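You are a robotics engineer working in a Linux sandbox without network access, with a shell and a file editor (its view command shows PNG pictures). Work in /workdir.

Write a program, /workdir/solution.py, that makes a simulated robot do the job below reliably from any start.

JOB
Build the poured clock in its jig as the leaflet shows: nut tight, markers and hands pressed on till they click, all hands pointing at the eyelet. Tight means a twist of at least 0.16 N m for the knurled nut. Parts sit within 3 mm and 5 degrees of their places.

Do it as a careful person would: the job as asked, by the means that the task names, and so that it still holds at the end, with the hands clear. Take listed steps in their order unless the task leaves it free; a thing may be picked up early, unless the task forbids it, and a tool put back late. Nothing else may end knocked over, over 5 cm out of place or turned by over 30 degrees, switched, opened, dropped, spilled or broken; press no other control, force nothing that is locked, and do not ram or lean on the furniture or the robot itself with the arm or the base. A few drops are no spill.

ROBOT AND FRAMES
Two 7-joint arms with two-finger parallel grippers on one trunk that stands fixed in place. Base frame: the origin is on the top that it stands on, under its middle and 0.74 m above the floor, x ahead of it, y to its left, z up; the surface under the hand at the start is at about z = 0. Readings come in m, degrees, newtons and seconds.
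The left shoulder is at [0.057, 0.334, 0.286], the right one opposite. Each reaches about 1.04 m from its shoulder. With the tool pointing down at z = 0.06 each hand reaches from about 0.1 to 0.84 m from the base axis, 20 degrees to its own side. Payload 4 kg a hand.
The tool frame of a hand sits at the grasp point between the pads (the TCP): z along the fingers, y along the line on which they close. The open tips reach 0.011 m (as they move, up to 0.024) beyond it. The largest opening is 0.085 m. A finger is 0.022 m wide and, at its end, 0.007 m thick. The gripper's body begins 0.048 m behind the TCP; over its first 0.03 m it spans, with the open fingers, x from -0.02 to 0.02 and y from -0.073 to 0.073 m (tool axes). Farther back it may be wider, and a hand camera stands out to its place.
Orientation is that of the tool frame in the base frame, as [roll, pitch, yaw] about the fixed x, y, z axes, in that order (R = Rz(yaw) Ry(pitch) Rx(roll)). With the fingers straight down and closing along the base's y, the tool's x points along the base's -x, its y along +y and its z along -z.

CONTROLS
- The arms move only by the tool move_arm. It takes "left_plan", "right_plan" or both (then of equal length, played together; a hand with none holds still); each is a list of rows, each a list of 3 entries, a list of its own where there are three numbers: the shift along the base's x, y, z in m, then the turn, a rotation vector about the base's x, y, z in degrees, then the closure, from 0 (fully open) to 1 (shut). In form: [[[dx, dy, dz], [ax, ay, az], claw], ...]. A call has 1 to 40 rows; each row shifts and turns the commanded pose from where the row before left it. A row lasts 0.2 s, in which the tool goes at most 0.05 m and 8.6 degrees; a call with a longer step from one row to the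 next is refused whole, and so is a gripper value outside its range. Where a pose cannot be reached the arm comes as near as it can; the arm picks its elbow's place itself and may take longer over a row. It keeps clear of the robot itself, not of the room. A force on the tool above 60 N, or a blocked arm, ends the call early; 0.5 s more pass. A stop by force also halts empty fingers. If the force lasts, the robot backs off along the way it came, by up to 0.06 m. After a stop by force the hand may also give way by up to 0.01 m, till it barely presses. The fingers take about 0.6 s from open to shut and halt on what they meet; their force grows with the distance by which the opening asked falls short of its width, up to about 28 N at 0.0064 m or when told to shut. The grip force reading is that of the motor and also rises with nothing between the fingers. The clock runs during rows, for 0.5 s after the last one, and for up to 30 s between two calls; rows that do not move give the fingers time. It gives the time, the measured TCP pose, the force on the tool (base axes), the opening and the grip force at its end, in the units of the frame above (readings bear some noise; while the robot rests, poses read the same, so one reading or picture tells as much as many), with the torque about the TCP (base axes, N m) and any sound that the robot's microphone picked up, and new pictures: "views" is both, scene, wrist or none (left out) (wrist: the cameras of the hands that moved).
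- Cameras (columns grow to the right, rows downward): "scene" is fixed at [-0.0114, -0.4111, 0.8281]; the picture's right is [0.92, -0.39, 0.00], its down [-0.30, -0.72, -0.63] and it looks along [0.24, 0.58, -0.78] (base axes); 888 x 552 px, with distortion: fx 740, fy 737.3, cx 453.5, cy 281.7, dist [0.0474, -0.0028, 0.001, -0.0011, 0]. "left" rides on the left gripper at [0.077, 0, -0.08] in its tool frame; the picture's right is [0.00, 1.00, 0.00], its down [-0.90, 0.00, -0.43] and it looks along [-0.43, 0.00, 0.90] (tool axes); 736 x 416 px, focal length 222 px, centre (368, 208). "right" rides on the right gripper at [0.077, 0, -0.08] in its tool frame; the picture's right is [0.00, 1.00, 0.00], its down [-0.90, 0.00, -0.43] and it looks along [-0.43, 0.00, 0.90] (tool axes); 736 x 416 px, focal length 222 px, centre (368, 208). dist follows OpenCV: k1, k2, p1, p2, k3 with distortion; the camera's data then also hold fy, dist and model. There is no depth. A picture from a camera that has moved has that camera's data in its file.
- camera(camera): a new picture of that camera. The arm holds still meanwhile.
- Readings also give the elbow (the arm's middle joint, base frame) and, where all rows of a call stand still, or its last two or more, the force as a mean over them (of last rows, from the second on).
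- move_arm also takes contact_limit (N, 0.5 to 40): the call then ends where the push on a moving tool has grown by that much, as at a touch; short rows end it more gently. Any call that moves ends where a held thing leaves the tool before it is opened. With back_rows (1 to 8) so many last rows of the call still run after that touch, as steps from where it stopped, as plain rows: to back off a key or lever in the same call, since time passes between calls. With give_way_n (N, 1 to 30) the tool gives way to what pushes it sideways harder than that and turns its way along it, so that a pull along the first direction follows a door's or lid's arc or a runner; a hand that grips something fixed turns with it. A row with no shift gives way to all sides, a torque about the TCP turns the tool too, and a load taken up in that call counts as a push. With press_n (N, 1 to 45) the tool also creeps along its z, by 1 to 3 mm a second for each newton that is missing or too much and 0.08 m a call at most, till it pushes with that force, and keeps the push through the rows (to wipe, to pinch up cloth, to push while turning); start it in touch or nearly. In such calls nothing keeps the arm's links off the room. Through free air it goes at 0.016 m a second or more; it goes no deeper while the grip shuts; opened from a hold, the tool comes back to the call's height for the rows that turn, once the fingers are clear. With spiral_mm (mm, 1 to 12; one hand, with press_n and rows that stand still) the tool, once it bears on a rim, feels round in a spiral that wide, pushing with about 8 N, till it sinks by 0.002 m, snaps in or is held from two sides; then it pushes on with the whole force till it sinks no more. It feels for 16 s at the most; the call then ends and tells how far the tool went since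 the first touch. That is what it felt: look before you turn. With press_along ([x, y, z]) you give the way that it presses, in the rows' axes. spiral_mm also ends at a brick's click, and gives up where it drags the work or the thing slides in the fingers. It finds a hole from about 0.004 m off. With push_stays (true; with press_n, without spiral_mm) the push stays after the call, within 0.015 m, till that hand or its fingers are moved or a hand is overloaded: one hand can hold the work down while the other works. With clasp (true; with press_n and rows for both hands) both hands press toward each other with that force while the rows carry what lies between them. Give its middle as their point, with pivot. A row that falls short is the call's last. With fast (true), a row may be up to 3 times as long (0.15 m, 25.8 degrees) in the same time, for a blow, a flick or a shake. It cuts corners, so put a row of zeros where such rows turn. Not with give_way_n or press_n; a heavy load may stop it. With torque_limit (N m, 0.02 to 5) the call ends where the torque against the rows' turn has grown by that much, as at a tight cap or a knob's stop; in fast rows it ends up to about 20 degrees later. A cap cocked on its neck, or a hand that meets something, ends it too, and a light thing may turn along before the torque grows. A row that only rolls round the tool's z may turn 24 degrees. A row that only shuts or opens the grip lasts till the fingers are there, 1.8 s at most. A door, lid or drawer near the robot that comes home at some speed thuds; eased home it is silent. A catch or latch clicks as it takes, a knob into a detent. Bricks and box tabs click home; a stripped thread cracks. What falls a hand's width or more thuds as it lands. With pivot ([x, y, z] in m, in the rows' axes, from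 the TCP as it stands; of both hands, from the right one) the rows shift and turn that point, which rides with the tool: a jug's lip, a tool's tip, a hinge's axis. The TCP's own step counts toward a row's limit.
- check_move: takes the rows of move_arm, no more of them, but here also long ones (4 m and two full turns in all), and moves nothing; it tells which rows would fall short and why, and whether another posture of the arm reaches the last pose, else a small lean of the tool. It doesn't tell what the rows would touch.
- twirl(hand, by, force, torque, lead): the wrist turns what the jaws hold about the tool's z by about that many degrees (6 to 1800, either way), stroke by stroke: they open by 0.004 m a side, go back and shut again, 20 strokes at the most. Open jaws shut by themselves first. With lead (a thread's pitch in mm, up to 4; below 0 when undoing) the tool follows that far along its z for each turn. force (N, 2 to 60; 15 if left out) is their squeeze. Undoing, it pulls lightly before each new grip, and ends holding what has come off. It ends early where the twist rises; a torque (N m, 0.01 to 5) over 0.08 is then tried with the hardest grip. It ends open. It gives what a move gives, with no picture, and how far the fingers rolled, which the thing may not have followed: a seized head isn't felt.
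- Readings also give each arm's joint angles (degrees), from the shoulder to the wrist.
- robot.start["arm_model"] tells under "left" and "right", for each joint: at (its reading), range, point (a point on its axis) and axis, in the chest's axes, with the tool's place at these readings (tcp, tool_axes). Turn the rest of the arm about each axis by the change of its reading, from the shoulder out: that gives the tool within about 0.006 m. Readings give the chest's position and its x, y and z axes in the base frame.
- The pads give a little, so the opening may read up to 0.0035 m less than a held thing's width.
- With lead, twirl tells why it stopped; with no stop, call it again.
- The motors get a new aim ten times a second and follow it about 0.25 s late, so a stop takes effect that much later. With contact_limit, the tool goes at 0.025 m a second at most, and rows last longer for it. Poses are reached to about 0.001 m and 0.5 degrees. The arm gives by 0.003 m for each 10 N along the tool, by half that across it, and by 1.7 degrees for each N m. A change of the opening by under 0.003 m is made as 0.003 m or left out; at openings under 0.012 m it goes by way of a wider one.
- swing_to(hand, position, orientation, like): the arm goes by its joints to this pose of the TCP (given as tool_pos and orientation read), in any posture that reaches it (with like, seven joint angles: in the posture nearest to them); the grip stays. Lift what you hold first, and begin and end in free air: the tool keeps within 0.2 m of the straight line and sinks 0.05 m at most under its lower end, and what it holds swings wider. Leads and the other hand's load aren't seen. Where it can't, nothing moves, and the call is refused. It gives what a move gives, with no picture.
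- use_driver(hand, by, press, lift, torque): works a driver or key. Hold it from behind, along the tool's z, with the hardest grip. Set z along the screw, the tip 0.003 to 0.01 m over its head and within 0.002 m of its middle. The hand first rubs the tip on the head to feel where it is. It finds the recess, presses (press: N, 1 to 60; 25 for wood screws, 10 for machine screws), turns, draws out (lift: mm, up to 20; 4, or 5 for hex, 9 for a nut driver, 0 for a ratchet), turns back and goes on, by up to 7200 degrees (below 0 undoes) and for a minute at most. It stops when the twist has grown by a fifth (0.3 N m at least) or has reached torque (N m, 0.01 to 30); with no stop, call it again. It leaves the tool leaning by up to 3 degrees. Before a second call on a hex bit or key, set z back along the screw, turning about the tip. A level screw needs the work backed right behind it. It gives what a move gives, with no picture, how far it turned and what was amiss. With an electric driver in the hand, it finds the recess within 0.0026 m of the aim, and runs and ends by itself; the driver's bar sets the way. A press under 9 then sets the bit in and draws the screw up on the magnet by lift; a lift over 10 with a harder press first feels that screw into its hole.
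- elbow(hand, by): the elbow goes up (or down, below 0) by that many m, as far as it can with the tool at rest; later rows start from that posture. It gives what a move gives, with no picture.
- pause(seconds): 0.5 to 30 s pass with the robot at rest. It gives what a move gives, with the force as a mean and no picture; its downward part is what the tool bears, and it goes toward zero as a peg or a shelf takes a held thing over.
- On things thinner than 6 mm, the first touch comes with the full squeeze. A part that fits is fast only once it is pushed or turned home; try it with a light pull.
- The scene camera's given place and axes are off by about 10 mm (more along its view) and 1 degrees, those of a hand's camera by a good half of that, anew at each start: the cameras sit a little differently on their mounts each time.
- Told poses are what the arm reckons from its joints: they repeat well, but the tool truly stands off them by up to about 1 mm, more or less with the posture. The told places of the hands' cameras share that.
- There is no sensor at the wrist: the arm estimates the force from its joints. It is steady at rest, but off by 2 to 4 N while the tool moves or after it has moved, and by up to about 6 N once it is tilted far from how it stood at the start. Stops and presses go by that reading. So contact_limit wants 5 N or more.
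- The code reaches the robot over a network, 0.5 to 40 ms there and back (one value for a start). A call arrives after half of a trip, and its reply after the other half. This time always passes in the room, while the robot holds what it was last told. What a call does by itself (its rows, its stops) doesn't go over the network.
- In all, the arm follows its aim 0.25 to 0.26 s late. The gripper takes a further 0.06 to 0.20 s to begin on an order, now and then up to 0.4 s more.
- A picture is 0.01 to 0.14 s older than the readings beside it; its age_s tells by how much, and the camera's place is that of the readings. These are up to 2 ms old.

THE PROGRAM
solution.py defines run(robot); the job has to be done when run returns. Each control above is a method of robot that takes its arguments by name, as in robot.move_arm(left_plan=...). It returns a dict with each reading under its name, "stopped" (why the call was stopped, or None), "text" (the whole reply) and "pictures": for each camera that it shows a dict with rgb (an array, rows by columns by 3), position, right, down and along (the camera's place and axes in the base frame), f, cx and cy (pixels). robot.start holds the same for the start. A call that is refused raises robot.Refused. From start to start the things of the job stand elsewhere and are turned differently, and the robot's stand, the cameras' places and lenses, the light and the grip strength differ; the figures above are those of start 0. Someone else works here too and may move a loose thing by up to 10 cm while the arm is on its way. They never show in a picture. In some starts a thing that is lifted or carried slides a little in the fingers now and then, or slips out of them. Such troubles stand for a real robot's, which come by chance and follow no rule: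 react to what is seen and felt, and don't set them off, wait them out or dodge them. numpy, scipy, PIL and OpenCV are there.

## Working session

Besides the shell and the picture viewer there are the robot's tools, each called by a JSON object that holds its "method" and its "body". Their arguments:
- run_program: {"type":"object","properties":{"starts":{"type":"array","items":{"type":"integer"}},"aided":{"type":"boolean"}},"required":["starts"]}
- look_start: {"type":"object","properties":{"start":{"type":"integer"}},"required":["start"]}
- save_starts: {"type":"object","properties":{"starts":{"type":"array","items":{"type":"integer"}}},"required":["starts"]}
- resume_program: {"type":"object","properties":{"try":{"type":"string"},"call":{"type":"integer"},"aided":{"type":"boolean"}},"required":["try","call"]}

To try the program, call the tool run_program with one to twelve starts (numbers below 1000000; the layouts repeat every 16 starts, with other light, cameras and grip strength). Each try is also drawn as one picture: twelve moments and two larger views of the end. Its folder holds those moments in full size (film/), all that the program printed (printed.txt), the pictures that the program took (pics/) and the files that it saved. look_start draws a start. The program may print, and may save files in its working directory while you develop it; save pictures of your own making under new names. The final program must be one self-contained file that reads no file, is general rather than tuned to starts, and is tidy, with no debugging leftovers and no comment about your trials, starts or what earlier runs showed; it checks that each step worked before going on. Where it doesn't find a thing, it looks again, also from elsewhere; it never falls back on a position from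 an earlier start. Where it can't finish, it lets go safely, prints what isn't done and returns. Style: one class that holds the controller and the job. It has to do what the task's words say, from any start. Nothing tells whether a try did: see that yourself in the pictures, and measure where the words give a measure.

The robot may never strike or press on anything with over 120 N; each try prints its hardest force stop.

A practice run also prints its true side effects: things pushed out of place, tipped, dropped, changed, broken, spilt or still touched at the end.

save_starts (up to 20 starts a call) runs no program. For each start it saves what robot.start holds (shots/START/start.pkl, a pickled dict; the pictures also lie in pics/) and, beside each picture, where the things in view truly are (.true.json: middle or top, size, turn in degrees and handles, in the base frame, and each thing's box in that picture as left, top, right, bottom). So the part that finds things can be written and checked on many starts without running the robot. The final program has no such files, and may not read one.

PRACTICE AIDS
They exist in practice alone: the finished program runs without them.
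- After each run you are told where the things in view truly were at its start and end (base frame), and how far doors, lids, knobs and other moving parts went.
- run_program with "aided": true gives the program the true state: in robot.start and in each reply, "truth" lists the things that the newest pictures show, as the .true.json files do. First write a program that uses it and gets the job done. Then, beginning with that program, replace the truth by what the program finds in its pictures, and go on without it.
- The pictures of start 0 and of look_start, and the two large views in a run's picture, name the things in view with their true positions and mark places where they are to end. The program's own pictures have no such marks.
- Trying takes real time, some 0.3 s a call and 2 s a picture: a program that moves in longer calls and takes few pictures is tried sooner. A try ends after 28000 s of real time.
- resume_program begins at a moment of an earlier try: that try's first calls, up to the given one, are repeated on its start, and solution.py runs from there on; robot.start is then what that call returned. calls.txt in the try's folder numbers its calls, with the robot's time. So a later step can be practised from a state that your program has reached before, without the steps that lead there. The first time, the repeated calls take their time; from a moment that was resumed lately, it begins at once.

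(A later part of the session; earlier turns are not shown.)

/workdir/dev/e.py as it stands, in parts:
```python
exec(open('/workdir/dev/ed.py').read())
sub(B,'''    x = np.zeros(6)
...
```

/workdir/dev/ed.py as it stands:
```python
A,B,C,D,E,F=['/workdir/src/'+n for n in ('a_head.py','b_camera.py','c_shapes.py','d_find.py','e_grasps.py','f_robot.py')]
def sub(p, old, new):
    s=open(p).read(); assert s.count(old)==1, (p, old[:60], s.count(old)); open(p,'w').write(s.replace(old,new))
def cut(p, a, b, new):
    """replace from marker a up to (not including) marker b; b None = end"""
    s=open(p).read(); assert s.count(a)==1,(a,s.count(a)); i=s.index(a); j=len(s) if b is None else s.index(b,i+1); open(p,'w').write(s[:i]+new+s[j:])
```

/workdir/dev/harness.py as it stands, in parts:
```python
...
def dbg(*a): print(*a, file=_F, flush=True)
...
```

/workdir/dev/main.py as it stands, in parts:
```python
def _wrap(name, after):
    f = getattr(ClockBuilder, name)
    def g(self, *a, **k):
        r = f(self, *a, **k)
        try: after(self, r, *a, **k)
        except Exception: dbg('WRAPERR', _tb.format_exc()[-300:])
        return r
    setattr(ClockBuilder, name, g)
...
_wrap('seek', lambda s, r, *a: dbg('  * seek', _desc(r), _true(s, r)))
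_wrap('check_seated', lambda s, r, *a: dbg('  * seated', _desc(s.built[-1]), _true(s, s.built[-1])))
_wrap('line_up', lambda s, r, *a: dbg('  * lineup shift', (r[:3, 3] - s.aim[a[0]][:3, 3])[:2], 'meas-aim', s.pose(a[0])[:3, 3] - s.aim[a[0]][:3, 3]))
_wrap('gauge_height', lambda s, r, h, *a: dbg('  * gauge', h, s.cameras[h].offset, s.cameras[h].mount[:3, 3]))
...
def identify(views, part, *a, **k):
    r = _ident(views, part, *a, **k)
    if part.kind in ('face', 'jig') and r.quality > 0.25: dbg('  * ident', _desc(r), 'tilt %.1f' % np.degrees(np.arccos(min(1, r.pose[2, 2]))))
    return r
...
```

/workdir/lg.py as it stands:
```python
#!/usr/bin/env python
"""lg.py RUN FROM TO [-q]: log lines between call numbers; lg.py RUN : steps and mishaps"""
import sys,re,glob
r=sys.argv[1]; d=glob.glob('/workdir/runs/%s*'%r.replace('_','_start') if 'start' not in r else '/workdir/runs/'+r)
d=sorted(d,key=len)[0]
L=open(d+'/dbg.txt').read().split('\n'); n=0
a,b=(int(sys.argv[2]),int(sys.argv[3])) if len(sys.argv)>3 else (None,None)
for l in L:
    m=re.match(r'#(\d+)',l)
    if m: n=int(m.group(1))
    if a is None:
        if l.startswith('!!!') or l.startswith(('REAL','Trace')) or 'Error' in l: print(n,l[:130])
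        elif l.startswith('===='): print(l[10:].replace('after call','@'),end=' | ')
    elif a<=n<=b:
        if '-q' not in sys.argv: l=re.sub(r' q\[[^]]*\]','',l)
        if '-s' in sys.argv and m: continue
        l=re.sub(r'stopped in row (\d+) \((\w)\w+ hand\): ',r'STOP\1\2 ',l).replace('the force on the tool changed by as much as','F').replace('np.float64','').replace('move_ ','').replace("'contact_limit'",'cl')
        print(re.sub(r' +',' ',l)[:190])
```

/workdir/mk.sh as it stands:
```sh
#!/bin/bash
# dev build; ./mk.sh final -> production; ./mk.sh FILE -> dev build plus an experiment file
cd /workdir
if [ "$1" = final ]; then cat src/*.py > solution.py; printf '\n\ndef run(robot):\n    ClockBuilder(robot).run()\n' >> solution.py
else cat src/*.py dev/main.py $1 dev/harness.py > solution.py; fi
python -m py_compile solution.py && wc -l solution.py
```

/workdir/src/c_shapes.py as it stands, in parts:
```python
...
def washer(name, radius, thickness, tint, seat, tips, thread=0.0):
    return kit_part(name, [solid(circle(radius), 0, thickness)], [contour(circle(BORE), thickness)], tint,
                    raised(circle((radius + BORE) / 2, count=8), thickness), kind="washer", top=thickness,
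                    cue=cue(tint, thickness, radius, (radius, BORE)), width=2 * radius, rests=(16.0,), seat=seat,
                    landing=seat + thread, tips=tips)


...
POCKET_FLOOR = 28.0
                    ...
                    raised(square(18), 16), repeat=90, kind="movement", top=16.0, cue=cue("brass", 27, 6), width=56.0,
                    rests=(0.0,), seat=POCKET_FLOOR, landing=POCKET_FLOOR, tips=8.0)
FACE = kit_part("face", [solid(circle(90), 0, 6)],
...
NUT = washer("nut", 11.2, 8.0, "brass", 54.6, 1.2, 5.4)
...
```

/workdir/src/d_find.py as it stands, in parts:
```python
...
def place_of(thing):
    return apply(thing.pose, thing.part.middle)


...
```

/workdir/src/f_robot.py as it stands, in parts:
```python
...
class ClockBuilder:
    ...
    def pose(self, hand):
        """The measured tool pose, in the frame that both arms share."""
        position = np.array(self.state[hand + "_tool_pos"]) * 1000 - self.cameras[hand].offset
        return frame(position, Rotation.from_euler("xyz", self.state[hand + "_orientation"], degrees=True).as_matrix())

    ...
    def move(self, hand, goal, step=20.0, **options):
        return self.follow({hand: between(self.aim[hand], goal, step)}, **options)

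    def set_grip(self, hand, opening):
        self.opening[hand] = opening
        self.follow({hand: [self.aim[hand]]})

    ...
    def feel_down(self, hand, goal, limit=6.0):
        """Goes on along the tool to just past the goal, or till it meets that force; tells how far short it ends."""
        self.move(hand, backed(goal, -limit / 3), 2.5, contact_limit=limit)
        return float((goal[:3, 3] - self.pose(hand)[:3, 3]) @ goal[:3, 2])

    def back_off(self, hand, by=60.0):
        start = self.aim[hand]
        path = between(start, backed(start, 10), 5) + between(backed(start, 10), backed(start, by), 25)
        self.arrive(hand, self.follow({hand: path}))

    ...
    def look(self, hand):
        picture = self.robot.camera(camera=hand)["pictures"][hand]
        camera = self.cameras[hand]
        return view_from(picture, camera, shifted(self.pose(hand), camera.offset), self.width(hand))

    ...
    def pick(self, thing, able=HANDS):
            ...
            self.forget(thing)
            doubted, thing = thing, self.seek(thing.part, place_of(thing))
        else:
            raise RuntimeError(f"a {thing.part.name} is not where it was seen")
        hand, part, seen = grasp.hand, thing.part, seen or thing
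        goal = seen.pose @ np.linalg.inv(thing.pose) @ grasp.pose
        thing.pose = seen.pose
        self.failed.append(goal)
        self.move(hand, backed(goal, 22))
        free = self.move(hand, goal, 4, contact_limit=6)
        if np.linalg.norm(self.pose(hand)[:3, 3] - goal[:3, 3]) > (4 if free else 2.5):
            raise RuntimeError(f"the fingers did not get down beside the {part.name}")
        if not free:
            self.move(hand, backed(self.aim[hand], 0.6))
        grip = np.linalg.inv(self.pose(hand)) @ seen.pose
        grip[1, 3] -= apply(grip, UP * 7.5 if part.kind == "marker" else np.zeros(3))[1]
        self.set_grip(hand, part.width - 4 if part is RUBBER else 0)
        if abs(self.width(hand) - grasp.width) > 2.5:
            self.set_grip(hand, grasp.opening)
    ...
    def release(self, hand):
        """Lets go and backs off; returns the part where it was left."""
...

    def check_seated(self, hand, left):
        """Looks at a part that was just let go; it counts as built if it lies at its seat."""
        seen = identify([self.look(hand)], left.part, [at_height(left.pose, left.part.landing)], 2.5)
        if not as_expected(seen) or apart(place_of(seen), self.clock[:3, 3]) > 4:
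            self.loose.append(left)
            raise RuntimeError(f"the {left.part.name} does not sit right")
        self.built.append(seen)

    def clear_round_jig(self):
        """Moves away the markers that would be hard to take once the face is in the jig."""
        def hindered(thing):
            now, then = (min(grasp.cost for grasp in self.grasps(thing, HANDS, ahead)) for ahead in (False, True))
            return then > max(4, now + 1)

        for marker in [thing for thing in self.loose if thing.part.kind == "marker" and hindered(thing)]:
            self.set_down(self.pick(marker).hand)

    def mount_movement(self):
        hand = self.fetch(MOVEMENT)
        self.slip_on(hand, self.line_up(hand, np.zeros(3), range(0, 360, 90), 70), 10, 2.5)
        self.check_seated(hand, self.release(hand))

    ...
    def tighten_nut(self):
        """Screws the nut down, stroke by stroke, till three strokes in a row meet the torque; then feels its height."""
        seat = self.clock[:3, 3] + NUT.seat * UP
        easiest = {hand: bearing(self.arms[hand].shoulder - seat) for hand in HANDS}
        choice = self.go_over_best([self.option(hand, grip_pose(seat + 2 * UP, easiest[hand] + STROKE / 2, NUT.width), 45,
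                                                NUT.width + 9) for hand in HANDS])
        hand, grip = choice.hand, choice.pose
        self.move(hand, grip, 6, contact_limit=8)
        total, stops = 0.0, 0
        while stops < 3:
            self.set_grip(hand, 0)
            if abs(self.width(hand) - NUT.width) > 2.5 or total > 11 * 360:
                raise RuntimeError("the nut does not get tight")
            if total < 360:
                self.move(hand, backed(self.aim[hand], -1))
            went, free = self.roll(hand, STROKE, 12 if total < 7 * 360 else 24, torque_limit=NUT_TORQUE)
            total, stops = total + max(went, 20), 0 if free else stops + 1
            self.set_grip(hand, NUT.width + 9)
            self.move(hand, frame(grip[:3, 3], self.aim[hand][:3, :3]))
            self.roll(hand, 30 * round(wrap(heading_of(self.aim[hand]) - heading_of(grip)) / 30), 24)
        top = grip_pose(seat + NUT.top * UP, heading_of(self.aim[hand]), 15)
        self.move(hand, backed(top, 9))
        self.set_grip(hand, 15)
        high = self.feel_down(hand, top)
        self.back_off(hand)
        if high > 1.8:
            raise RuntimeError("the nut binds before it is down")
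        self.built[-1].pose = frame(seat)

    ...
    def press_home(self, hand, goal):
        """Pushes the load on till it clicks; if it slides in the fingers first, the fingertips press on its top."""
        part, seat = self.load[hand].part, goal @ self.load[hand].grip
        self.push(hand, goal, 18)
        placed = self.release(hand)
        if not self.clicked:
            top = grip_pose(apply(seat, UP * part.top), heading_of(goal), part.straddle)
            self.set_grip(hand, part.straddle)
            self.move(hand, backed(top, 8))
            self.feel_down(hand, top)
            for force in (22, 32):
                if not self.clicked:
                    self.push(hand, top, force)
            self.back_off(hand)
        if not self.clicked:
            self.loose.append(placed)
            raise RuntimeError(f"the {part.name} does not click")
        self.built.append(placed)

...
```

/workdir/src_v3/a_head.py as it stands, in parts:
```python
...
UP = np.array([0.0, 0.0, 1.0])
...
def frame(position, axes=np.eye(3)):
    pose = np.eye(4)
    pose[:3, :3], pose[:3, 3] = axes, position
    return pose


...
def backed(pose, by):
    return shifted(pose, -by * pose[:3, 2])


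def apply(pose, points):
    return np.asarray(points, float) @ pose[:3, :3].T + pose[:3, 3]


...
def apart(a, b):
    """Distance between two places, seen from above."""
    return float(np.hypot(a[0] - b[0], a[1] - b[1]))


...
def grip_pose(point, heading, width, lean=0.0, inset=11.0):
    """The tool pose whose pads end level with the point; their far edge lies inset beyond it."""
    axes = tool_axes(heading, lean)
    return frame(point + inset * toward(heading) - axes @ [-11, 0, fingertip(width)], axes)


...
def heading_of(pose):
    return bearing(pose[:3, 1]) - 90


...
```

```bash
cd /workdir && for x in 34:374 38:422 38:528 40:364 40:507 40:535; do r=${x%:*}; n=${x#*:}; ./lg.py 029_$r $((n-12)) $((n+18)) -s | grep -v "over.*\(140\.\|260\.\)" | grep -A2 -B1 None | cut -c1-175; echo; done; ./lg.py 029_34 96 118 | cut -c1-200; grep -l crack runs/*/dbg.txt
```

```text
 * over left pass [203.8 -4. 34. ] h-180 lean0 cost0.9
 * confirm small marker [203.8 -4. 5. ] ax[-0. 0. -1.] yaw179.8 q0.69 -> None TRUE [204. -3. 8.] tilt180 yaw-50.0
 * seek small marker [203.8 -4. 5. ] ax[-0. 0. -1.] yaw-179.7 q0.71 TRUE [204. -3. 8.] tilt180 yaw-50.0
 * over left pass [203.8 -4. 34. ] h0 lean0 cost0.8

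 * over left mount [380. -60. 31.7] h60 lean0 cost0.0
 * confirm large marker [380. -60. 10.] ax[-0. 0. 1.] yaw0.2 q0.00 -> None TRUE [381. -59. 8.] tilt0 yaw38.0
 * seek large marker [381.9 -60. 10. ] ax[-0. -0. 1.] yaw-0.1 q0.63 TRUE [381. -59. 8.] tilt0 yaw38.0
 * over left mount [381.9 -60. 31.7] h-120 lean0 cost0.0

 * over left mount [ 212.7 -304.1 31.8] h45 lean0 cost1.9
 * confirm small marker [ 208.4 -308.3 10. ] ax[ 0. -0. 1.] yaw-0.1 q0.46 -> None TRUE [ 210. -305. 6.] tilt90 yaw-14.0
 * over left [ 251.6 -306. 133.1] h3 lean18 cost3.4
 * seek small marker [ 209.4 -307.4 6. ] ax[-0.2 -1. 0. ] yaw-85.7 q0.69 TRUE [ 210. -305. 6.] tilt90 yaw-14.0

 * over left mount [160. -0. 31.7] h45 lean0 cost0.4
 * confirm large marker [160. 0. 10.] ax[-0. 0. 1.] yaw-0.0 q0.00 -> None TRUE [159. 1. 8.] tilt0 yaw147.0
 * seek large marker [160.1 0.7 10. ] ax[ 0. -0. 1.] yaw-0.2 q0.59 TRUE [159. 1. 8.] tilt0 yaw147.0
 * over left mount [160.1 0.7 31.7] h-45 lean0 cost0.4

 * over left move [ 247.4 -297.6 28.1] h61 lean0 cost15.2
 * confirm small marker [ 243.9 -303.7 7.8] ax[0.3 0.6 0.7] yaw60.6 q0.38 -> None TRUE [ 243. -305. 7.] tilt104 yaw156.0
 * seek small marker [ 244.5 -301.6 6. ] ax[ 0.2 1. -0. ] yaw-160.0 q0.50 TRUE [ 243. -305. 7.] tilt104 yaw156.0
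 * over left move [ 245.7 -294.7 26.3] h80 lean0 cost5.7

 * over left pass [157.8 -36.7 26.2] h82 lean0 cost0.3
 * confirm small marker [160. -20. 6.] ax[ 0.1 1. -0. ] yaw-104.2 q0.00 -> None TRUE [159. -28. 6.] tilt90 yaw174.0
 * seek small marker [159.5 -25.1 6. ] ax[ 0.2 1. -0. ] yaw-68.3 q0.62 TRUE [159. -28. 6.] tilt90 yaw174.0
 * over left pass [156.4 -41.6 26.2] h79 lean0 cost0.6

#96 t109 l [316.7 1.6 112.5] [-180 0 180] w0.0 F[ 2.1 0.5 -0.7] 
 * gauge left [ 0.8 1.7 -0.2] [ 2.5 -3.9 5.6]
 * ident face [278.3 179. 45. ] ax[-0. 0. 1.] yaw-17.7 q0.63 tilt 0.0
 * jig jig [315.4 -0.5 0. ] ax[0. 0. 1.] yaw-0.1 q0.43 leaflet 543 {'left': (array([ 0.8, 1.7, -0.2]), array([ 2.5, -3.9, 5.6])), 'right': (array([ 0. , 0. , -0.4]), array([ -0. , -1.4, -14.
 * stock face [278.3 179. 45. ] ax[-0. 0. 1.] yaw-17.7 q0.63
 * stock movement [474.1 227.5 -0. ] ax[-0. 0. 1.] yaw20.8 q0.54
 * stock nut [ 487.9 -214.5 16. ] ax[ 0. -0. 1.] yaw0.1 q0.47
 * stock rubber washer [ 447.6 -119.3 16. ] ax[-0. -0. 1.] yaw-0.0 q0.57
 * stock steel washer [ 467.4 -167. 16. ] ax[-0. 0. 1.] yaw-0.0 q0.61
 * stock hour hand [444.4 95.6 14. ] ax[0. 0. 1.] yaw-2.7 q0.65
 * stock minute hand [442.5 50. 14. ] ax[ 0. -0. 1.] yaw-3.9 q0.53
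 * stock second hand [439.5 3.4 14. ] ax[0. 0. 1.] yaw-1.0 q0.50
 * stock large marker [ 280.5 -219.1 19. ] ax[-0. -0. 1.] yaw0.1 q0.56
 * stock large marker [ 362.6 -152.6 10. ] ax[ 0. -0. 1.] yaw0.0 q0.52
 * stock large marker [ 120.8 -209. 10. ] ax[-0. -0. 1.] yaw0.2 q0.54
 * stock large marker [176.6 -75.3 10. ] ax[-0. -0. 1.] yaw0.2 q0.55
 * stock small marker [ 309.4 -101.4 5. ] ax[-0. -0. -1.] yaw179.7 q0.65
 * stock small marker [ 317. -182.4 19. ] ax[ 0. -0. 1.] yaw-0.1 q0.63
 * stock small marker [ 373.5 -198.8 10. ] ax[-0. 0. 1.] yaw0.2 q0.63
 * stock small marker [ 280.7 -143.5 19. ] ax[-0. -0. 1.] yaw-0.2 q0.61
 * stock small marker [ 373.2 -104.2 10. ] ax[-0. -0. 1.] yaw0.1 q0.58
 * stock small marker [ 280.3 -257.3 19. ] ax[-0. 0. 1.] yaw0.0 q0.54
 * stock small marker [ 241.9 -219.4 19. ] ax[0. 0. 1.] yaw-0.0 q0.47
 * stock small marker [ 161.3 -119.1 10. ] ax[-0. -0. 1.] yaw0.1 q0.44
==== step 1 clearing round the jig after call 96 t=109
#98 t143 l [310.4 -98.8 93.1] [180 0 -90] w19.9 F[ 1.8 -0.7 -0.3] 
 * over left pass [ 309.4 -101.4 34. ] h90 lean0 cost0.6
#99 cam l
 * confirm small marker [ 309.4 -101.4 5. ] ax[-0. -0. -1.] yaw179.7 q0.65 -> (array([ 0. , -0.4, 0. ]), (0.63)) TRUE [ 309. -101. 8.] tilt180 yaw-50.0
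#100 t144 l [311. -99.9 56.3] [180 0 -90] w19.9 F[ 0.8 -0.3 0.2] 
#101 t146 l [310.7 -99.2 32.9] [180 0 -90] w19.9 F[ 0.3 0.1 -0.3] {cl: 6} 
#102 t147 l [311.2 -99.3 34.3] [180 0 -90] w4.8 F[0.1 0.8 0.3] 
#103 t148 l [311. -99.7 94.1] [180 0 -90] w4.8 F[ 0.1 0.1 -1.3] 
 * picked small marker pass w4.8 force 33.9
#105 t151 l [160.9 2.9 93.1] [180 0 -90] w0.0 F[-0.6 1.7 0.8] ['heard: thud', 'STOP11l the held thing left the tool; the commanded pose is now the measured one']
!!! Trying again: the small marker left the fingers.
#106 t152 l [161.2 2.7 144.2] [180 0 -90] w0.0 F[-0.1 0.5 -1.8] 
#108 t156 l [161.1 2.7 139.8] [-180 0 167] w85.2 F[ 0.8 -0.7 0.6] 
 * over left [160.1 1.2 140. ] h-13 lean0 cost0.4
#109 cam l
#111 t159 l [161. 2.8 139.4] [-180 0 -113] w85.2 F[-0.1 1.3 0.3] 
 * over left [160.1 1.2 140. ] h67 lean0 cost0.1
#112 cam l
#114 t161 l [160.8 3.2 139. ] [180 0 -33] w85.2 F[ 1.5 0.3 -0.8] 
 * over left [160.1 1.2 140. ] h-213 lean0 cost0.2
#115 cam l
#117 t164 l [161. 2.9 139.2] [180 0 47] w85.2 F[ 0.1 -1.2 0.3] 
 * over left [160.1 1.2 140. ] h-133 lean0 cost0.5
#118 cam l
 * seek small marker [203.8 -4. 5. ] ax[-0. 0. -1.] yaw179.8 q0.69 TRUE [204. -3. 8.] tilt180 yaw-50.0
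==== step 2 movement after call 118 t=164
```

```bash
cd /workdir && python - <<'E'
exec(open('/workdir/dev/ed.py').read())
cut(F,'''    def check_seated(''','''    def clear_round_jig(''','''    def feel_top(self, hand, part, pose):
        """Sets the fingertips on a part that should lie at the pose; tells how much higher it is, and the tool's pose."""
        top = grip_pose(apply(pose, UP * part.top), heading_of(self.aim[hand]), part.straddle)
        self.move(hand, backed(top, 12))
        self.set_grip(hand, part.straddle)
        return self.feel_down(hand, top), top

    def leave_seated(self, hand):
        """Lets the load go and checks that it lies at its seat: by a look, and by touch if that leaves a doubt."""
        left = self.release(hand)
        seat = frame(self.clock[:3, 3] + UP * left.part.landing, left.pose[:3, :3])
        seen = identify([self.look(hand)], left.part, [seat], 2.5)
        if seen.fit < 0.6 or apart(place_of(seen), seat[:3, 3]) > 3:
            high, _ = self.feel_top(hand, left.part, seat)
            self.back_off(hand)
            if not -1.3 < high < 2.5:
                self.loose.append(left)
                raise RuntimeError(f"the {left.part.name} does not sit right")
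        self.built.append(SimpleNamespace(part=left.part, pose=seat))

''')
s=open(F).read().replace("self.check_seated(hand, self.release(hand))","self.leave_seated(hand)"); open(F,'w').write(s)
sub(F,'''        top = grip_pose(seat + NUT.top * UP, heading_of(self.aim[hand]), 15)
        self.move(hand, backed(top, 9))
        self.set_grip(hand, 15)
        high = self.feel_down(hand, top)
''','''        high, _ = self.feel_top(hand, NUT, frame(seat))
''')
sub(F,'''            top = grip_pose(apply(seat, UP * part.top), heading_of(goal), part.straddle)
            self.set_grip(hand, part.straddle)
            self.move(hand, backed(top, 8))
            self.feel_down(hand, top)
''','''            _, top = self.feel_top(hand, part, seat)
''')
sub(F,"total, stops = total + max(went, 20), 0 if free else stops + 1","total, stops = total + max(went, 20), 0 if free else stops + 1 if went < 30 else 1")
sub(F,'''        self.move(hand, backed(goal, 22))
        free = self.move(hand, goal, 4, contact_limit=6)
''','''        free = self.move(hand, backed(goal, 22), 5, contact_limit=10) and self.move(hand, goal, 4, contact_limit=6)
''')
sub(C,"landing=seat + thread, tips=tips)","landing=seat + thread, tips=tips, straddle=15.0)")
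sub(C,"landing=POCKET_FLOOR, tips=8.0)","landing=POCKET_FLOOR, tips=8.0, straddle=24.0)")
M='/workdir/dev/main.py'
cut(M,"_wrap('check_seated'","_wrap('line_up'","_wrap('feel_top', lambda s, r, h, p, q: dbg('  * top', p.name, '%.1f' % r[0]))\n")
E
./mk.sh; grep -h -B3 -A1 "left the fingers" runs/024_start0/dbg.txt runs/025_start[02]/dbg.txt | cut -c1-210
```

```text
1581 solution.py
#305 t441 move_ r [146.   90.4  33.2] [-180    0 -180] w15.5 F[-1.5 -1.   0.6] q[ 45  54 -54 108  58  51  51]  
#306 t442 move_ r [146.4  90.2  94.1] [-180    0 -180] w15.5 F[-0.8 -0.4 -0.3] q[ 42  48 -60 106  50  57  57]  
#308 t444 move_ r [295.2  33.2 136.7] [180   0 164] w0.0 F[-1.7  1.1  0.6] q[ 19  44 -62 102  44  62  66]  ['stopped in row 8 (right hand): the held thing left the tool; the commanded pose is now the measured o
!!! Trying again: the large marker left the fingers.
#309 t445 move_ r [295.5  32.7 187.1] [180   0 163] w0.0 F[-0.2  0.   0.5] q[ 17  40 -66  98  39  68  70]  
--
!!! Trying again: the large marker does not go on.
#437 t572 move_ r [318.2  22.4 136.8] [-180    0  -44] w15.5 F[-0.5 -0.9  0.3] q[ 53  29  -1 103   1  48 -98]  
#439 t573 move_ r [255.2  45.2 136.7] [-180    0  -32] w0.0 F[ 0.2 -0.1  1. ] q[ 60  27  -4 106   4  47 -98]  ['stopped in row 4 (right hand): the held thing left the tool; the commanded pose is now the measure
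!!! Gave up: the large marker left the fingers. Not done: marker 3, marker 6, marker 9, marker 1, marker 2, marker 4, marker 5, marker 7, marker 8, marker 10, marker 11, hour hand, minute hand, second hand.
#441 t577 move_ r [ 379.6 -480.3  261.9] [-180    0  -30] w0.0 F[-1.4  0.9  0.9] q[-11   9  17 106  -3  66  -1]  
--
#747 t949 move_ l [ 175.8 -226.1   32.9] [180   0  30] w12.6 F[ 2.4 -0.5  2.7] q[ 89  52  20  80 -20  51 -94]  
#748 t950 move_ l [ 175.9 -225.9   92. ] [180   0  30] w12.6 F[ 1.7 -2.4  1.7] q[ 89  47  21  78 -18  58 -95]  
#750 t953 move_ l [290.3 -21.7 136.6] [180   0  30] w0.0 F[ 0.  -2.4  2.7] q[ 73  28  23 107 -15  48 -72]  ['heard: thud', 'stopped in row 9 (left hand): the held thing left the tool; the commanded pose is now 
!!! Trying again: the small marker left the fingers.
#751 t954 move_ l [290.4 -21.1 186.9] [180   0  30] w0.0 F[ 0.8 -1.3  2.8] q[ 74  23  25 103 -12  56 -75]  
--
#95 t145 move_ l [308.7 -99.9  36.3] [ 180    0 -105] w4.4 F[-0.6  0.9 -0.7] q[ 53  45 -11  95  12  41  36]  
#96 t147 move_ l [ 308.5 -100.    96.4] [ 180    0 -105] w4.4 F[-3.1  0.4 -3. ] q[ 52  39 -13  93  10  49  36]  
#98 t150 move_ l [402.8 140.3 193.1] [-176  -79  -96] w0.0 F[-0.6  0.8 -0.7] q[-59  77 -66 120 -21  35 123]  ['heard: thud', 'stopped in row 12 (left hand): the held thing left the tool; the commanded pose is n
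!!! Trying again: the small marker left the fingers.
#99 t151 move_ l [404.1 189.7 202.1] [-176  -79  -96] w0.0 F[ 0.2 -0.3 -1.3] q[-65  74 -65 117 -19  45 121]  
--
#125 t186 move_ l [412.2  63.4  36.1] [180   0   0] w4.8 F[-0.8 -0.1  0.8] q[ 34  40  -5 107   6  33 -42]  
#126 t187 move_ l [411.9  63.8  96.5] [-180    0    0] w4.4 F[-1.2  0.8 -1.7] q[ 33  33  -6 104   5  43 -41]  
#128 t192 move_ l [398.7 168.8 199.8] [-105  -90 -164] w0.0 F[0.1 1.5 0.6] q[-48  65 -34 119 126 -65 -18]  ['heard: thud', 'stopped in row 18 (left hand): the held thing left the tool; the commanded pose is now
!!! Trying again: the small marker left the fingers.
#129 t193 move_ l [398.6 219.1 199.7] [-117  -90 -153] w0.0 F[ 0.1  0.2 -0.2] q[-52  64 -31 115 132 -72 -21]  
```

{"method": "run_program", "body": {"starts": [39,42,44,45,46,47,48,49,51,52], "aided": true}}

```text
start 39: the program ran to its end; ended at 889 s after 639 calls; force stops 0; side effects: none; picture: runs/031_start39/film.png
truly, at the start (base frame, m): clock movement middle [0.505, 0.306, 0.027], turned -66.0 degrees; poured clock face middle [0.245, 0.224, 0.048], turned -86.0 degrees; rubber washer middle [0.454, -0.163, 0.018], turned -88.0 degrees; steel washer middle [0.456, -0.215, 0.017], turned -88.0 degrees; large hour marker middle [0.211, -0.131, 0.008], turned -90.0 degrees; small hour marker middle [0.318, -0.219, 0.016], turned -90.0 degrees; large hour marker middle [0.242, -0.257, 0.016], turned -90.0 degrees; small hour marker middle [0.379, -0.093, 0.008], turned -173.0 degrees; small hour marker middle [0.242, -0.181, 0.016], turned -90.0 degrees; large hour marker middle [0.28, -0.219, 0.016], turned -90.0 degrees; small hour marker middle [0.318, -0.257, 0.016], turned -90.0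 degrees; small hour marker middle [0.306, -0.095, 0.008], turned 7.0 degrees; large hour marker middle [0.35, -0.161, 0.008], turned 87.0 degrees; small hour marker middle [0.242, -0.219, 0.016], turned -90.0 degrees; knurled nut middle [0.458, -0.267, 0.02], turned -88.0 degrees; hour hand middle [0.46, 0.006, 0.017], turned -96.0 degrees
truly, at the end (base frame, m): poured clock face middle [0.315, 0.001, 0.05], turned -90.0 degrees; steel washer middle [0.315, 0.001, 0.054], turned -57.0 degrees; large hour marker middle [0.315, -0.073, 0.055], turned 51.0 degrees; small hour marker middle [0.278, -0.064, 0.055], turned -74.0 degrees; small hour marker middle [0.251, 0.038, 0.055], turned -90.0 degrees; large hour marker middle [0.315, 0.075, 0.055], turned -90.0 degrees; small hour marker middle [0.379, -0.036, 0.055], turned -174.0 degrees; small hour marker middle [0.251, -0.036, 0.055], turned -89.0 degrees; large hour marker middle [0.241, 0.001, 0.055], turned -89.0 degrees; small hour marker middle [0.352, 0.065, 0.055], turned -110.0 degrees; small hour marker middle [0.352, -0.063, 0.055], turned 7.0 degrees; large hour marker middle [0.389, 0.001, 0.055], turned -145.0 degrees; small hour marker middle [0.278, 0.065, 0.055], turned -89.0 degrees; small hour marker middle [0.379, 0.038, 0.055], turned -56.0 degrees; knurled nut middle [0.315, 0.001, 0.058], turned -108.0 degrees; hour hand middle [0.336, 0.0, 0.068], turned -90.0 degrees
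The clock is built.

start 42: the program ran to its end; ended at 1060 s after 761 calls; force stops 0; side effects: none; picture: runs/031_start42/film.png
truly, at the start (base frame, m): clock movement middle [0.427, 0.268, 0.027], turned -77.0 degrees; poured clock face middle [0.265, 0.149, 0.048], turned -81.0 degrees; rubber washer middle [0.468, -0.21, 0.018], turned -85.0 degrees; steel washer middle [0.472, -0.261, 0.017], turned -85.0 degrees; large hour marker middle [0.189, -0.035, 0.008], turned 173.0 degrees; small hour marker middle [0.12, -0.066, 0.008], turned -121.0 degrees; small hour marker middle [0.407, -0.187, 0.008], turned 26.0 degrees; large hour marker middle [0.084, -0.208, 0.008], turned -130.0 degrees; small hour marker middle [0.439, -0.147, 0.008], turned -94.0 degrees; small hour marker middle [0.242, -0.231, 0.016], turned -90.0 degrees; large hour marker middle [0.143, -0.161, 0.008], turned -8.0 degrees; small hour marker middle [0.411, -0.303, 0.008], turned -106.0 degrees; small hour marker middle [0.316, -0.144, 0.008], turned 64.0 degrees; large hour marker middle [0.318, -0.231, 0.016], turned -90.0 degrees; small hour marker middle [0.078, -0.247, 0.008], turned 130.0 degrees; small hour marker middle [0.282, -0.368, 0.006], turned 0.0 degrees
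truly, at the end (base frame, m): poured clock face middle [0.315, -0.051, 0.05], turned -89.0 degrees; steel washer middle [0.316, -0.05, 0.054], turned -83.0 degrees; large hour marker middle [0.389, -0.049, 0.055], turned 174.0 degrees; small hour marker middle [0.251, -0.015, 0.055], turned -121.0 degrees; small hour marker middle [0.28, -0.115, 0.055], turned 5.0 degrees; large hour marker middle [0.314, 0.023, 0.055], turned -129.0 degrees; small hour marker middle [0.354, -0.114, 0.055], turned -93.0 degrees; small hour marker middle [0.252, -0.089, 0.055], turned -110.0 degrees; large hour marker middle [0.241, -0.052, 0.055], turned -65.0 degrees; small hour marker middle [0.277, 0.013, 0.055], turned -105.0 degrees; small hour marker middle [0.38, -0.086, 0.055], turned -156.0 degrees; large hour marker middle [0.317, -0.124, 0.055], turned -89.0 degrees; small hour marker middle [0.351, 0.014, 0.055], turned 30.0 degrees; small hour marker middle [0.379, -0.012, 0.055], turned -46.0 degrees; knurled nut middle [0.316, -0.05, 0.058], turned -111.0 degrees; hour hand middle [0.336, -0.049, 0.068], turned -88.0 degrees
Trying again: the small marker left the fingers.
Trying again: the second hand does not go on.
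The clock is built.

start 44: the program ran to its end; ended at 869 s after 635 calls; force stops 0; side effects: none; picture: runs/031_start44/film.png
truly, at the start (base frame, m): clock movement middle [0.467, 0.155, 0.027], turned -153.0 degrees; poured clock face middle [0.308, 0.14, 0.048], turned -79.0 degrees; rubber washer middle [0.444, -0.17, 0.018], turned -73.0 degrees; steel washer middle [0.459, -0.22, 0.017], turned -73.0 degrees; small hour marker middle [0.199, -0.069, 0.008], turned 142.0 degrees; small hour marker middle [0.359, -0.313, 0.008], turned -165.0 degrees; large hour marker middle [0.165, -0.227, 0.008], turned -119.0 degrees; small hour marker middle [0.318, -0.193, 0.016], turned -90.0 degrees; small hour marker middle [0.329, -0.139, 0.008], turned -60.0 degrees; small hour marker middle [0.318, -0.307, 0.016], turned -90.0 degrees; large hour marker middle [0.384, -0.166, 0.008], turned 117.0 degrees; small hour marker middle [0.242, -0.269, 0.016], turned -90.0 degrees; small hour marker middle [0.28, -0.307, 0.016], turned -90.0 degrees; knurled nut middle [0.474, -0.27, 0.02], turned -73.0 degrees; hour hand middle [0.467, -0.004, 0.017], turned -90.0 degrees; minute hand middle [0.476, -0.05, 0.017], turned -90.0 degrees
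truly, at the end (base frame, m): clock movement middle [0.316, -0.049, 0.055], turned -90.0 degrees; poured clock face middle [0.316, -0.05, 0.05], turned -90.0 degrees; steel washer middle [0.316, -0.049, 0.054], turned -74.0 degrees; large hour marker middle [0.316, -0.124, 0.055], turned 18.0 degrees; small hour marker middle [0.38, -0.086, 0.055], turned 141.0 degrees; small hour marker middle [0.379, -0.012, 0.055], turned 178.0 degrees; large hour marker middle [0.315, 0.024, 0.055], turned -117.0 degrees; small hour marker middle [0.353, -0.114, 0.055], turned -89.0 degrees; small hour marker middle [0.252, -0.087, 0.055], turned -62.0 degrees; large hour marker middle [0.242, -0.05, 0.055], turned 140.0 degrees; small hour marker middle [0.278, 0.014, 0.055], turned -90.0 degrees; small hour marker middle [0.279, -0.114, 0.055], turned -148.0 degrees; large hour marker middle [0.39, -0.049, 0.055], turned 158.0 degrees; small hour marker middle [0.251, -0.013, 0.055], turned -89.0 degrees; small hour marker middle [0.352, 0.015, 0.055], turned -90.0 degrees; knurled nut middle [0.316, -0.049, 0.058], turned -94.0 degrees
The clock is built.

start 45: the program ran to its end; ended at 872 s after 661 calls; force stops 0; side effects: none; picture: runs/031_start45/film.png
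truly, at the start (base frame, m): clock movement middle [0.453, 0.295, 0.027], turned -176.0 degrees; poured clock face middle [0.26, 0.214, 0.048], turned -67.0 degrees; rubber washer middle [0.447, -0.131, 0.018], turned -91.0 degrees; steel washer middle [0.446, -0.183, 0.017], turned -91.0 degrees; large hour marker middle [0.164, -0.114, 0.008], turned -29.0 degrees; small hour marker middle [0.188, -0.014, 0.008], turned -39.0 degrees; small hour marker middle [0.328, -0.237, 0.016], turned -89.0 degrees; large hour marker middle [0.253, -0.277, 0.016], turned -89.0 degrees; small hour marker middle [0.327, -0.161, 0.016], turned -89.0 degrees; small hour marker middle [0.135, -0.171, 0.008], turned -82.0 degrees; large hour marker middle [0.29, -0.238, 0.016], turned -89.0 degrees; small hour marker middle [0.329, -0.275, 0.016], turned -89.0 degrees; small hour marker middle [0.204, -0.126, 0.008], turned -22.0 degrees; large hour marker middle [0.328, -0.199, 0.016], turned -89.0 degrees; small hour marker middle [0.252, -0.239, 0.016], turned -89.0 degrees; small hour marker middle [0.133, -0.256, 0.008], turned 31.0 degrees
truly, at the end (base frame, m): poured clock face middle [0.315, 0.0, 0.05], turned -90.0 degrees; steel washer middle [0.315, 0.0, 0.054], turned -92.0 degrees; large hour marker middle [0.389, 0.0, 0.055], turned -28.0 degrees; small hour marker middle [0.379, -0.037, 0.055], turned -39.0 degrees; small hour marker middle [0.251, -0.038, 0.055], turned -88.0 degrees; large hour marker middle [0.314, 0.074, 0.055], turned -88.0 degrees; small hour marker middle [0.352, -0.064, 0.055], turned -88.0 degrees; small hour marker middle [0.278, 0.063, 0.055], turned -82.0 degrees; large hour marker middle [0.241, -0.001, 0.055], turned -88.0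 degrees; small hour marker middle [0.352, 0.064, 0.055], turned -87.0 degrees; small hour marker middle [0.278, -0.065, 0.055], turned -22.0 degrees; large hour marker middle [0.315, -0.074, 0.055], turned -88.0 degrees; small hour marker middle [0.251, 0.036, 0.055], turned -88.0 degrees; small hour marker middle [0.379, 0.037, 0.055], turned -80.0 degrees; knurled nut middle [0.315, 0.0, 0.058], turned -105.0 degrees; hour hand middle [0.336, 0.0, 0.068], turned -89.0 degrees
Trying again: the small marker does not go on.
The clock is built.

start 46: the program ran to its end; ended at 880 s after 646 calls; force stops 0; side effects: none; picture: runs/031_start46/film.png
truly, at the start (base frame, m): clock movement middle [0.358, 0.21, 0.027], turned 17.0 degrees; poured clock face middle [0.185, 0.143, 0.048], turned -115.0 degrees; rubber washer middle [0.433, -0.2, 0.018], turned -91.0 degrees; steel washer middle [0.432, -0.252, 0.017], turned -91.0 degrees; large hour marker middle [0.13, -0.081, 0.008], turned 81.0 degrees; small hour marker middle [0.142, -0.114, 0.008], turned 143.0 degrees; small hour marker middle [0.268, -0.269, 0.016], turned -90.0 degrees; large hour marker middle [0.192, -0.307, 0.016], turned -90.0 degrees; small hour marker middle [0.2, -0.157, 0.008], turned 42.0 degrees; small hour marker middle [0.149, -0.293, 0.008], turned -95.0 degrees; large hour marker middle [0.352, -0.181, 0.008], turned -91.0 degrees; small hour marker middle [0.268, -0.307, 0.016], turned -90.0 degrees; small hour marker middle [0.273, -0.151, 0.008], turned 106.0 degrees; large hour marker middle [0.268, -0.231, 0.016], turned -90.0 degrees; small hour marker middle [0.192, -0.269, 0.016], turned -90.0 degrees; small hour marker middle [0.334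, -0.301, 0.008], turned 54.0 degrees
truly, at the end (base frame, m): clock movement middle [0.265, -0.049, 0.055], turned 90.0 degrees; poured clock face middle [0.265, -0.049, 0.05], turned -90.0 degrees; steel washer middle [0.265, -0.049, 0.054], turned -121.0 degrees; large hour marker middle [0.339, -0.05, 0.055], turned 81.0 degrees; small hour marker middle [0.301, -0.114, 0.055], turned 143.0 degrees; small hour marker middle [0.2, -0.086, 0.055], turned -90.0 degrees; large hour marker middle [0.265, 0.025, 0.055], turned -89.0 degrees; small hour marker middle [0.328, -0.087, 0.055], turned 41.0 degrees; small hour marker middle [0.329, -0.013, 0.055], turned -95.0 degrees; large hour marker middle [0.264, -0.123, 0.055], turned -89.0 degrees; small hour marker middle [0.228, 0.015, 0.055], turned -89.0 degrees; small hour marker middle [0.227, -0.113, 0.055], turned -147.0 degrees; large hour marker middle [0.191, -0.049, 0.055], turned -89.0 degrees; small hour marker middle [0.201, -0.012, 0.055], turned -89.0 degrees; small hour marker middle [0.302, 0.015, 0.055], turned 53.0 degrees; knurled nut middle [0.265, -0.049, 0.058], turned -137.0 degrees
The clock is built.

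start 47: the program ran to its end; ended at 754 s after 623 calls; force stops 0; side effects: none; picture: runs/031_start47/film.png
truly, at the start (base frame, m): clock movement middle [0.42, 0.243, 0.027], turned -138.0 degrees; poured clock face middle [0.256, 0.31, 0.048], turned -80.0 degrees; rubber washer middle [0.392, -0.088, 0.018], turned -105.0 degrees; steel washer middle [0.379, -0.139, 0.017], turned -105.0 degrees; large hour marker middle [0.153, 0.052, 0.008], turned 131.0 degrees; small hour marker middle [0.181, -0.049, 0.008], turned -57.0 degrees; small hour marker middle [0.268, -0.169, 0.016], turned -90.0 degrees; large hour marker middle [0.115, -0.243, 0.008], turned 2.0 degrees; small hour marker middle [0.371, -0.024, 0.008], turned -175.0 degrees; small hour marker middle [0.096, -0.07, 0.008], turned -48.0 degrees; large hour marker middle [0.116, -0.021, 0.008], turned -52.0 degrees; small hour marker middle [0.303, -0.163, 0.008], turned -69.0 degrees; small hour marker middle [0.151, -0.006, 0.008], turned -156.0 degrees; large hour marker middle [0.3, -0.127, 0.008], turned 109.0 degrees; small hour marker middle [0.192, -0.169, 0.016], turned -90.0 degrees; small hour marker middle [0.254, -0.245, 0.008], turned 160.0 degrees
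truly, at the end (base frame, m): clock movement middle [0.406, 0.239, 0.016], turned -145.0 degrees; poured clock face middle [0.256, 0.31, 0.048], turned -80.0 degrees; rubber washer middle [0.392, -0.088, 0.018], turned -105.0 degrees; steel washer middle [0.379, -0.139, 0.017], turned -105.0 degrees; large hour marker middle [0.153, 0.052, 0.008], turned 131.0 degrees; small hour marker middle [0.181, -0.049, 0.008], turned -57.0 degrees; small hour marker middle [0.268, -0.169, 0.016], turned -90.0 degrees; large hour marker middle [0.115, -0.243, 0.008], turned 2.0 degrees; small hour marker middle [0.371, -0.024, 0.008], turned -175.0 degrees; small hour marker middle [0.096, -0.07, 0.008], turned -48.0 degrees; large hour marker middle [0.116, -0.021, 0.008], turned -52.0 degrees; small hour marker middle [0.303, -0.163, 0.008], turned -69.0 degrees; small hour marker middle [0.151, -0.006, 0.008], turned -156.0 degrees; large hour marker middle [0.3, -0.127, 0.008], turned 109.0 degrees; small hour marker middle [0.192, -0.169, 0.016], turned -90.0 degrees; small hour marker middle [0.254, -0.245, 0.008], turned 160.0 degrees
Trying again: the movement left the fingers.
Trying again: a movement was not found.
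Trying again: a movement was not found.
Trying again: a movement was not found.
Trying again: a movement was not found.
Trying again: a movement was not found.
Trying again: a movement was not found.
Gave up: a movement was not found. Not done: movement, rubber washer, face, steel washer, nut, tightening the nut, marker 12, marker 3, marker 6, marker 9, marker 1, marker 2, marker 4, marker 5, marker 7, marker 8, marker 10, marker 11, hour hand, minute hand, second hand.

start 48: the program ran to its end; ended at 920 s after 656 calls; force stops 0; side effects: none; picture: runs/031_start48/film.png
truly, at the start (base frame, m): clock movement middle [0.476, 0.229, 0.027], turned 13.0 degrees; poured clock face middle [0.26, 0.285, 0.048], turned -99.0 degrees; rubber washer middle [0.43, -0.065, 0.018], turned -113.0 degrees; steel washer middle [0.409, -0.113, 0.017], turned -113.0 degrees; large hour marker middle [0.147, 0.091, 0.008], turned 172.0 degrees; small hour marker middle [0.28, -0.081, 0.016], turned -90.0 degrees; small hour marker middle [0.191, -0.129, 0.008], turned -71.0 degrees; large hour marker middle [0.182, 0.0, 0.008], turned 153.0 degrees; small hour marker middle [0.359, -0.009, 0.008], turned 158.0 degrees; small hour marker middle [0.242, -0.081, 0.016], turned -90.0 degrees; large hour marker middle [0.092, -0.01, 0.008], turned -142.0 degrees; small hour marker middle [0.318, -0.157, 0.016], turned -90.0 degrees; small hour marker middle [0.145, 0.001, 0.008], turned 3.0 degrees; large hour marker middle [0.318, -0.081, 0.016], turned -90.0 degrees; small hour marker middle [0.121, -0.09, 0.008], turned -78.0 degrees; small hour marker middle [0.175, -0.225, 0.008], turned -42.0 degrees
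truly, at the end (base frame, m): poured clock face middle [0.315, 0.101, 0.05], turned -91.0 degrees; steel washer middle [0.315, 0.101, 0.054], turned -115.0 degrees; large hour marker middle [0.313, 0.027, 0.055], turned 151.0 degrees; small hour marker middle [0.351, 0.036, 0.055], turned -91.0 degrees; small hour marker middle [0.279, 0.166, 0.055], turned -53.0 degrees; large hour marker middle [0.389, 0.1, 0.055], turned 153.0 degrees; small hour marker middle [0.378, 0.063, 0.055], turned 157.0 degrees; small hour marker middle [0.277, 0.037, 0.055], turned -90.0 degrees; large hour marker middle [0.316, 0.175, 0.055], turned -7.0 degrees; small hour marker middle [0.251, 0.139, 0.055], turned -90.0 degrees; small hour marker middle [0.25, 0.065, 0.055], turned 3.0 degrees; large hour marker middle [0.241, 0.102, 0.055], turned -91.0 degrees; small hour marker middle [0.353, 0.164, 0.055], turned -80.0 degrees; small hour marker middle [0.38, 0.137, 0.055], turned -44.0 degrees; knurled nut middle [0.314, 0.1, 0.058], turned -132.0 degrees; hour hand middle [0.335, 0.1, 0.068], turned -92.0 degrees
Trying again: the fingers missed the large marker.
The clock is built.

start 49: the program ran to its end; ended at 831 s after 607 calls; force stops 0; side effects: none; picture: runs/031_start49/film.png
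truly, at the start (base frame, m): clock movement middle [0.407, 0.205, 0.027], turned 92.0 degrees; poured clock face middle [0.244, 0.194, 0.048], turned -71.0 degrees; rubber washer middle [0.41, -0.21, 0.018], turned -62.0 degrees; steel washer middle [0.435, -0.256, 0.017], turned -62.0 degrees; large hour marker middle [0.164, -0.228, 0.008], turned 53.0 degrees; small hour marker middle [0.18, -0.031, 0.008], turned 12.0 degrees; small hour marker middle [0.318, -0.269, 0.016], turned -90.0 degrees; large hour marker middle [0.017, -0.168, 0.008], turned -137.0 degrees; small hour marker middle [0.467, -0.103, 0.008], turned 142.0 degrees; small hour marker middle [0.142, -0.144, 0.008], turned -131.0 degrees; large hour marker middle [0.28, -0.269, 0.016], turned -90.0 degrees; small hour marker middle [0.304, -0.337, 0.008], turned 15.0 degrees; small hour marker middle [0.191, -0.147, 0.008], turned -128.0 degrees; large hour marker middle [0.189, -0.084, 0.008], turned 138.0 degrees; small hour marker middle [0.242, -0.269, 0.016], turned -90.0 degrees; small hour marker middle [0.092, -0.186, 0.008], turned 157.0 degrees
truly, at the end (base frame, m): poured clock face middle [0.316, -0.051, 0.05], turned -89.0 degrees; steel washer middle [0.315, -0.051, 0.054], turned -122.0 degrees; large hour marker middle [0.242, -0.052, 0.055], turned 54.0 degrees; small hour marker middle [0.38, -0.087, 0.055], turned 34.0 degrees; small hour marker middle [0.251, -0.015, 0.055], turned -89.0 degrees; large hour marker middle [0.314, 0.023, 0.055], turned -135.0 degrees; small hour marker middle [0.279, -0.116, 0.055], turned 142.0 degrees; small hour marker middle [0.252, -0.089, 0.055], turned -151.0 degrees; large hour marker middle [0.317, -0.125, 0.055], turned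 -70.0 degrees; small hour marker middle [0.379, -0.013, 0.055], turned -5.0 degrees; small hour marker middle [0.353, -0.114, 0.055], turned -128.0 degrees; large hour marker middle [0.39, -0.05, 0.055], turned 138.0 degrees; small hour marker middle [0.278, 0.013, 0.055], turned -89.0 degrees; small hour marker middle [0.352, 0.014, 0.055], turned 158.0 degrees; knurled nut middle [0.315, -0.05, 0.058], turned -83.0 degrees; hour hand middle [0.336, -0.05, 0.068], turned -89.0 degrees
The clock is built.

start 51: the program ran to its end; ended at 939 s after 704 calls; force stops 0; side effects: none; picture: runs/031_start51/film.png
truly, at the start (base frame, m): clock movement middle [0.445, 0.237, 0.027], turned -35.0 degrees; poured clock face middle [0.232, 0.176, 0.048], turned -63.0 degrees; rubber washer middle [0.468, -0.167, 0.018], turned -88.0 degrees; steel washer middle [0.469, -0.219, 0.017], turned -88.0 degrees; large hour marker middle [0.161, -0.116, 0.008], turned 178.0 degrees; small hour marker middle [0.28, -0.231, 0.016], turned -90.0 degrees; small hour marker middle [0.473, -0.098, 0.008], turned 170.0 degrees; large hour marker middle [0.133, -0.296, 0.008], turned 93.0 degrees; small hour marker middle [0.375, -0.195, 0.008], turned -123.0 degrees; small hour marker middle [0.162, -0.156, 0.008], turned -151.0 degrees; large hour marker middle [0.28, -0.269, 0.016], turned -90.0 degrees; small hour marker middle [0.277, -0.365, 0.006], turned 180.0 degrees; large hour marker middle [0.318, -0.231, 0.016], turned -90.0 degrees; small hour marker middle [0.242, -0.269, 0.016], turned -90.0 degrees; small hour marker middle [0.367, -0.277, 0.008], turned 87.0 degrees; knurled nut middle [0.471, -0.271, 0.02], turned -88.0 degrees
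truly, at the end (base frame, m): poured clock face middle [0.315, -0.049, 0.05], turned -91.0 degrees; steel washer middle [0.315, -0.049, 0.054], turned -119.0 degrees; large hour marker middle [0.389, -0.05, 0.055], turned -163.0 degrees; small hour marker middle [0.277, -0.112, 0.055], turned -70.0 degrees; small hour marker middle [0.351, -0.113, 0.055], turned 169.0 degrees; large hour marker middle [0.316, 0.025, 0.055], turned 73.0 degrees; small hour marker middle [0.378, -0.087, 0.055], turned -125.0 degrees; small hour marker middle [0.25, -0.085, 0.055], turned -175.0 degrees; large hour marker middle [0.241, -0.048, 0.055], turned -90.0 degrees; small hour marker middle [0.379, -0.013, 0.055], turned 129.0 degrees; small hour marker middle [0.251, -0.011, 0.055], turned -102.0 degrees; large hour marker middle [0.313, -0.123, 0.055], turned -91.0 degrees; small hour marker middle [0.278, 0.016, 0.055], turned -91.0 degrees; small hour marker middle [0.352, 0.015, 0.055], turned 87.0 degrees; knurled nut middle [0.315, -0.049, 0.058], turned -107.0 degrees; hour hand middle [0.336, -0.05, 0.068], turned -91.0 degrees
Trying again: the hour hand does not go on.
The clock is built.

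start 52: the program ran to its end; ended at 774 s after 636 calls; force stops 0; side effects: none; picture: runs/031_start52/film.png
truly, at the start (base frame, m): clock movement middle [0.362, 0.389, 0.027], turned -57.0 degrees; poured clock face middle [0.33, 0.23, 0.048], turned -84.0 degrees; rubber washer middle [0.475, -0.075, 0.018], turned -94.0 degrees; steel washer middle [0.471, -0.127, 0.017], turned -94.0 degrees; large hour marker middle [0.149, 0.032, 0.008], turned 49.0 degrees; small hour marker middle [0.088, 0.009, 0.008], turned -97.0 degrees; small hour marker middle [0.323, -0.168, 0.016], turned -91.0 degrees; large hour marker middle [0.285, -0.205, 0.016], turned -10.0 degrees; small hour marker middle [0.325, -0.092, 0.016], turned -91.0 degrees; small hour marker middle [0.085, -0.049, 0.008], turned 19.0 degrees; large hour marker middle [0.135, -0.098, 0.008], turned 171.0 degrees; small hour marker middle [0.323, -0.206, 0.016], turned -91.0 degrees; small hour marker middle [0.283, -0.042, 0.008], turned -109.0 degrees; large hour marker middle [0.324, -0.13, 0.016], turned -91.0 degrees; small hour marker middle [0.182, -0.054, 0.008], turned 59.0 degrees; small hour marker middle [0.182, -0.165, 0.008], turned -128.0 degrees
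truly, at the end (base frame, m): clock movement middle [0.371, 0.26, 0.078], turned -28.0 degrees; poured clock face middle [0.33, 0.23, 0.048], turned -84.0 degrees; rubber washer middle [0.475, -0.075, 0.018], turned -94.0 degrees; steel washer middle [0.471, -0.127, 0.017], turned -94.0 degrees; large hour marker middle [0.149, 0.032, 0.008], turned 49.0 degrees; small hour marker middle [0.088, 0.009, 0.008], turned -97.0 degrees; small hour marker middle [0.323, -0.168, 0.016], turned -91.0 degrees; large hour marker middle [0.285, -0.205, 0.016], turned -10.0 degrees; small hour marker middle [0.325, -0.092, 0.016], turned -91.0 degrees; small hour marker middle [0.085, -0.049, 0.008], turned 19.0 degrees; large hour marker middle [0.135, -0.098, 0.008], turned 171.0 degrees; small hour marker middle [0.323, -0.206, 0.016], turned -91.0 degrees; small hour marker middle [0.401, -0.078, 0.008], turned -109.0 degrees; large hour marker middle [0.324, -0.13, 0.016], turned -91.0 degrees; small hour marker middle [0.182, -0.054, 0.008], turned 59.0 degrees; small hour marker middle [0.182, -0.165, 0.008], turned -128.0 degrees
Trying again: the movement left the fingers.
Trying again: a movement was not found.
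Trying again: a movement was not found.
Trying again: a movement was not found.
Trying again: a movement was not found.
Trying again: a movement was not found.
Trying again: a movement was not found.
Gave up: a movement was not found. Not done: movement, rubber washer, face, steel washer, nut, tightening the nut, marker 12, marker 3, marker 6, marker 9, marker 1, marker 2, marker 4, marker 5, marker 7, marker 8, marker 10, marker 11, hour hand, minute hand, second hand.
```

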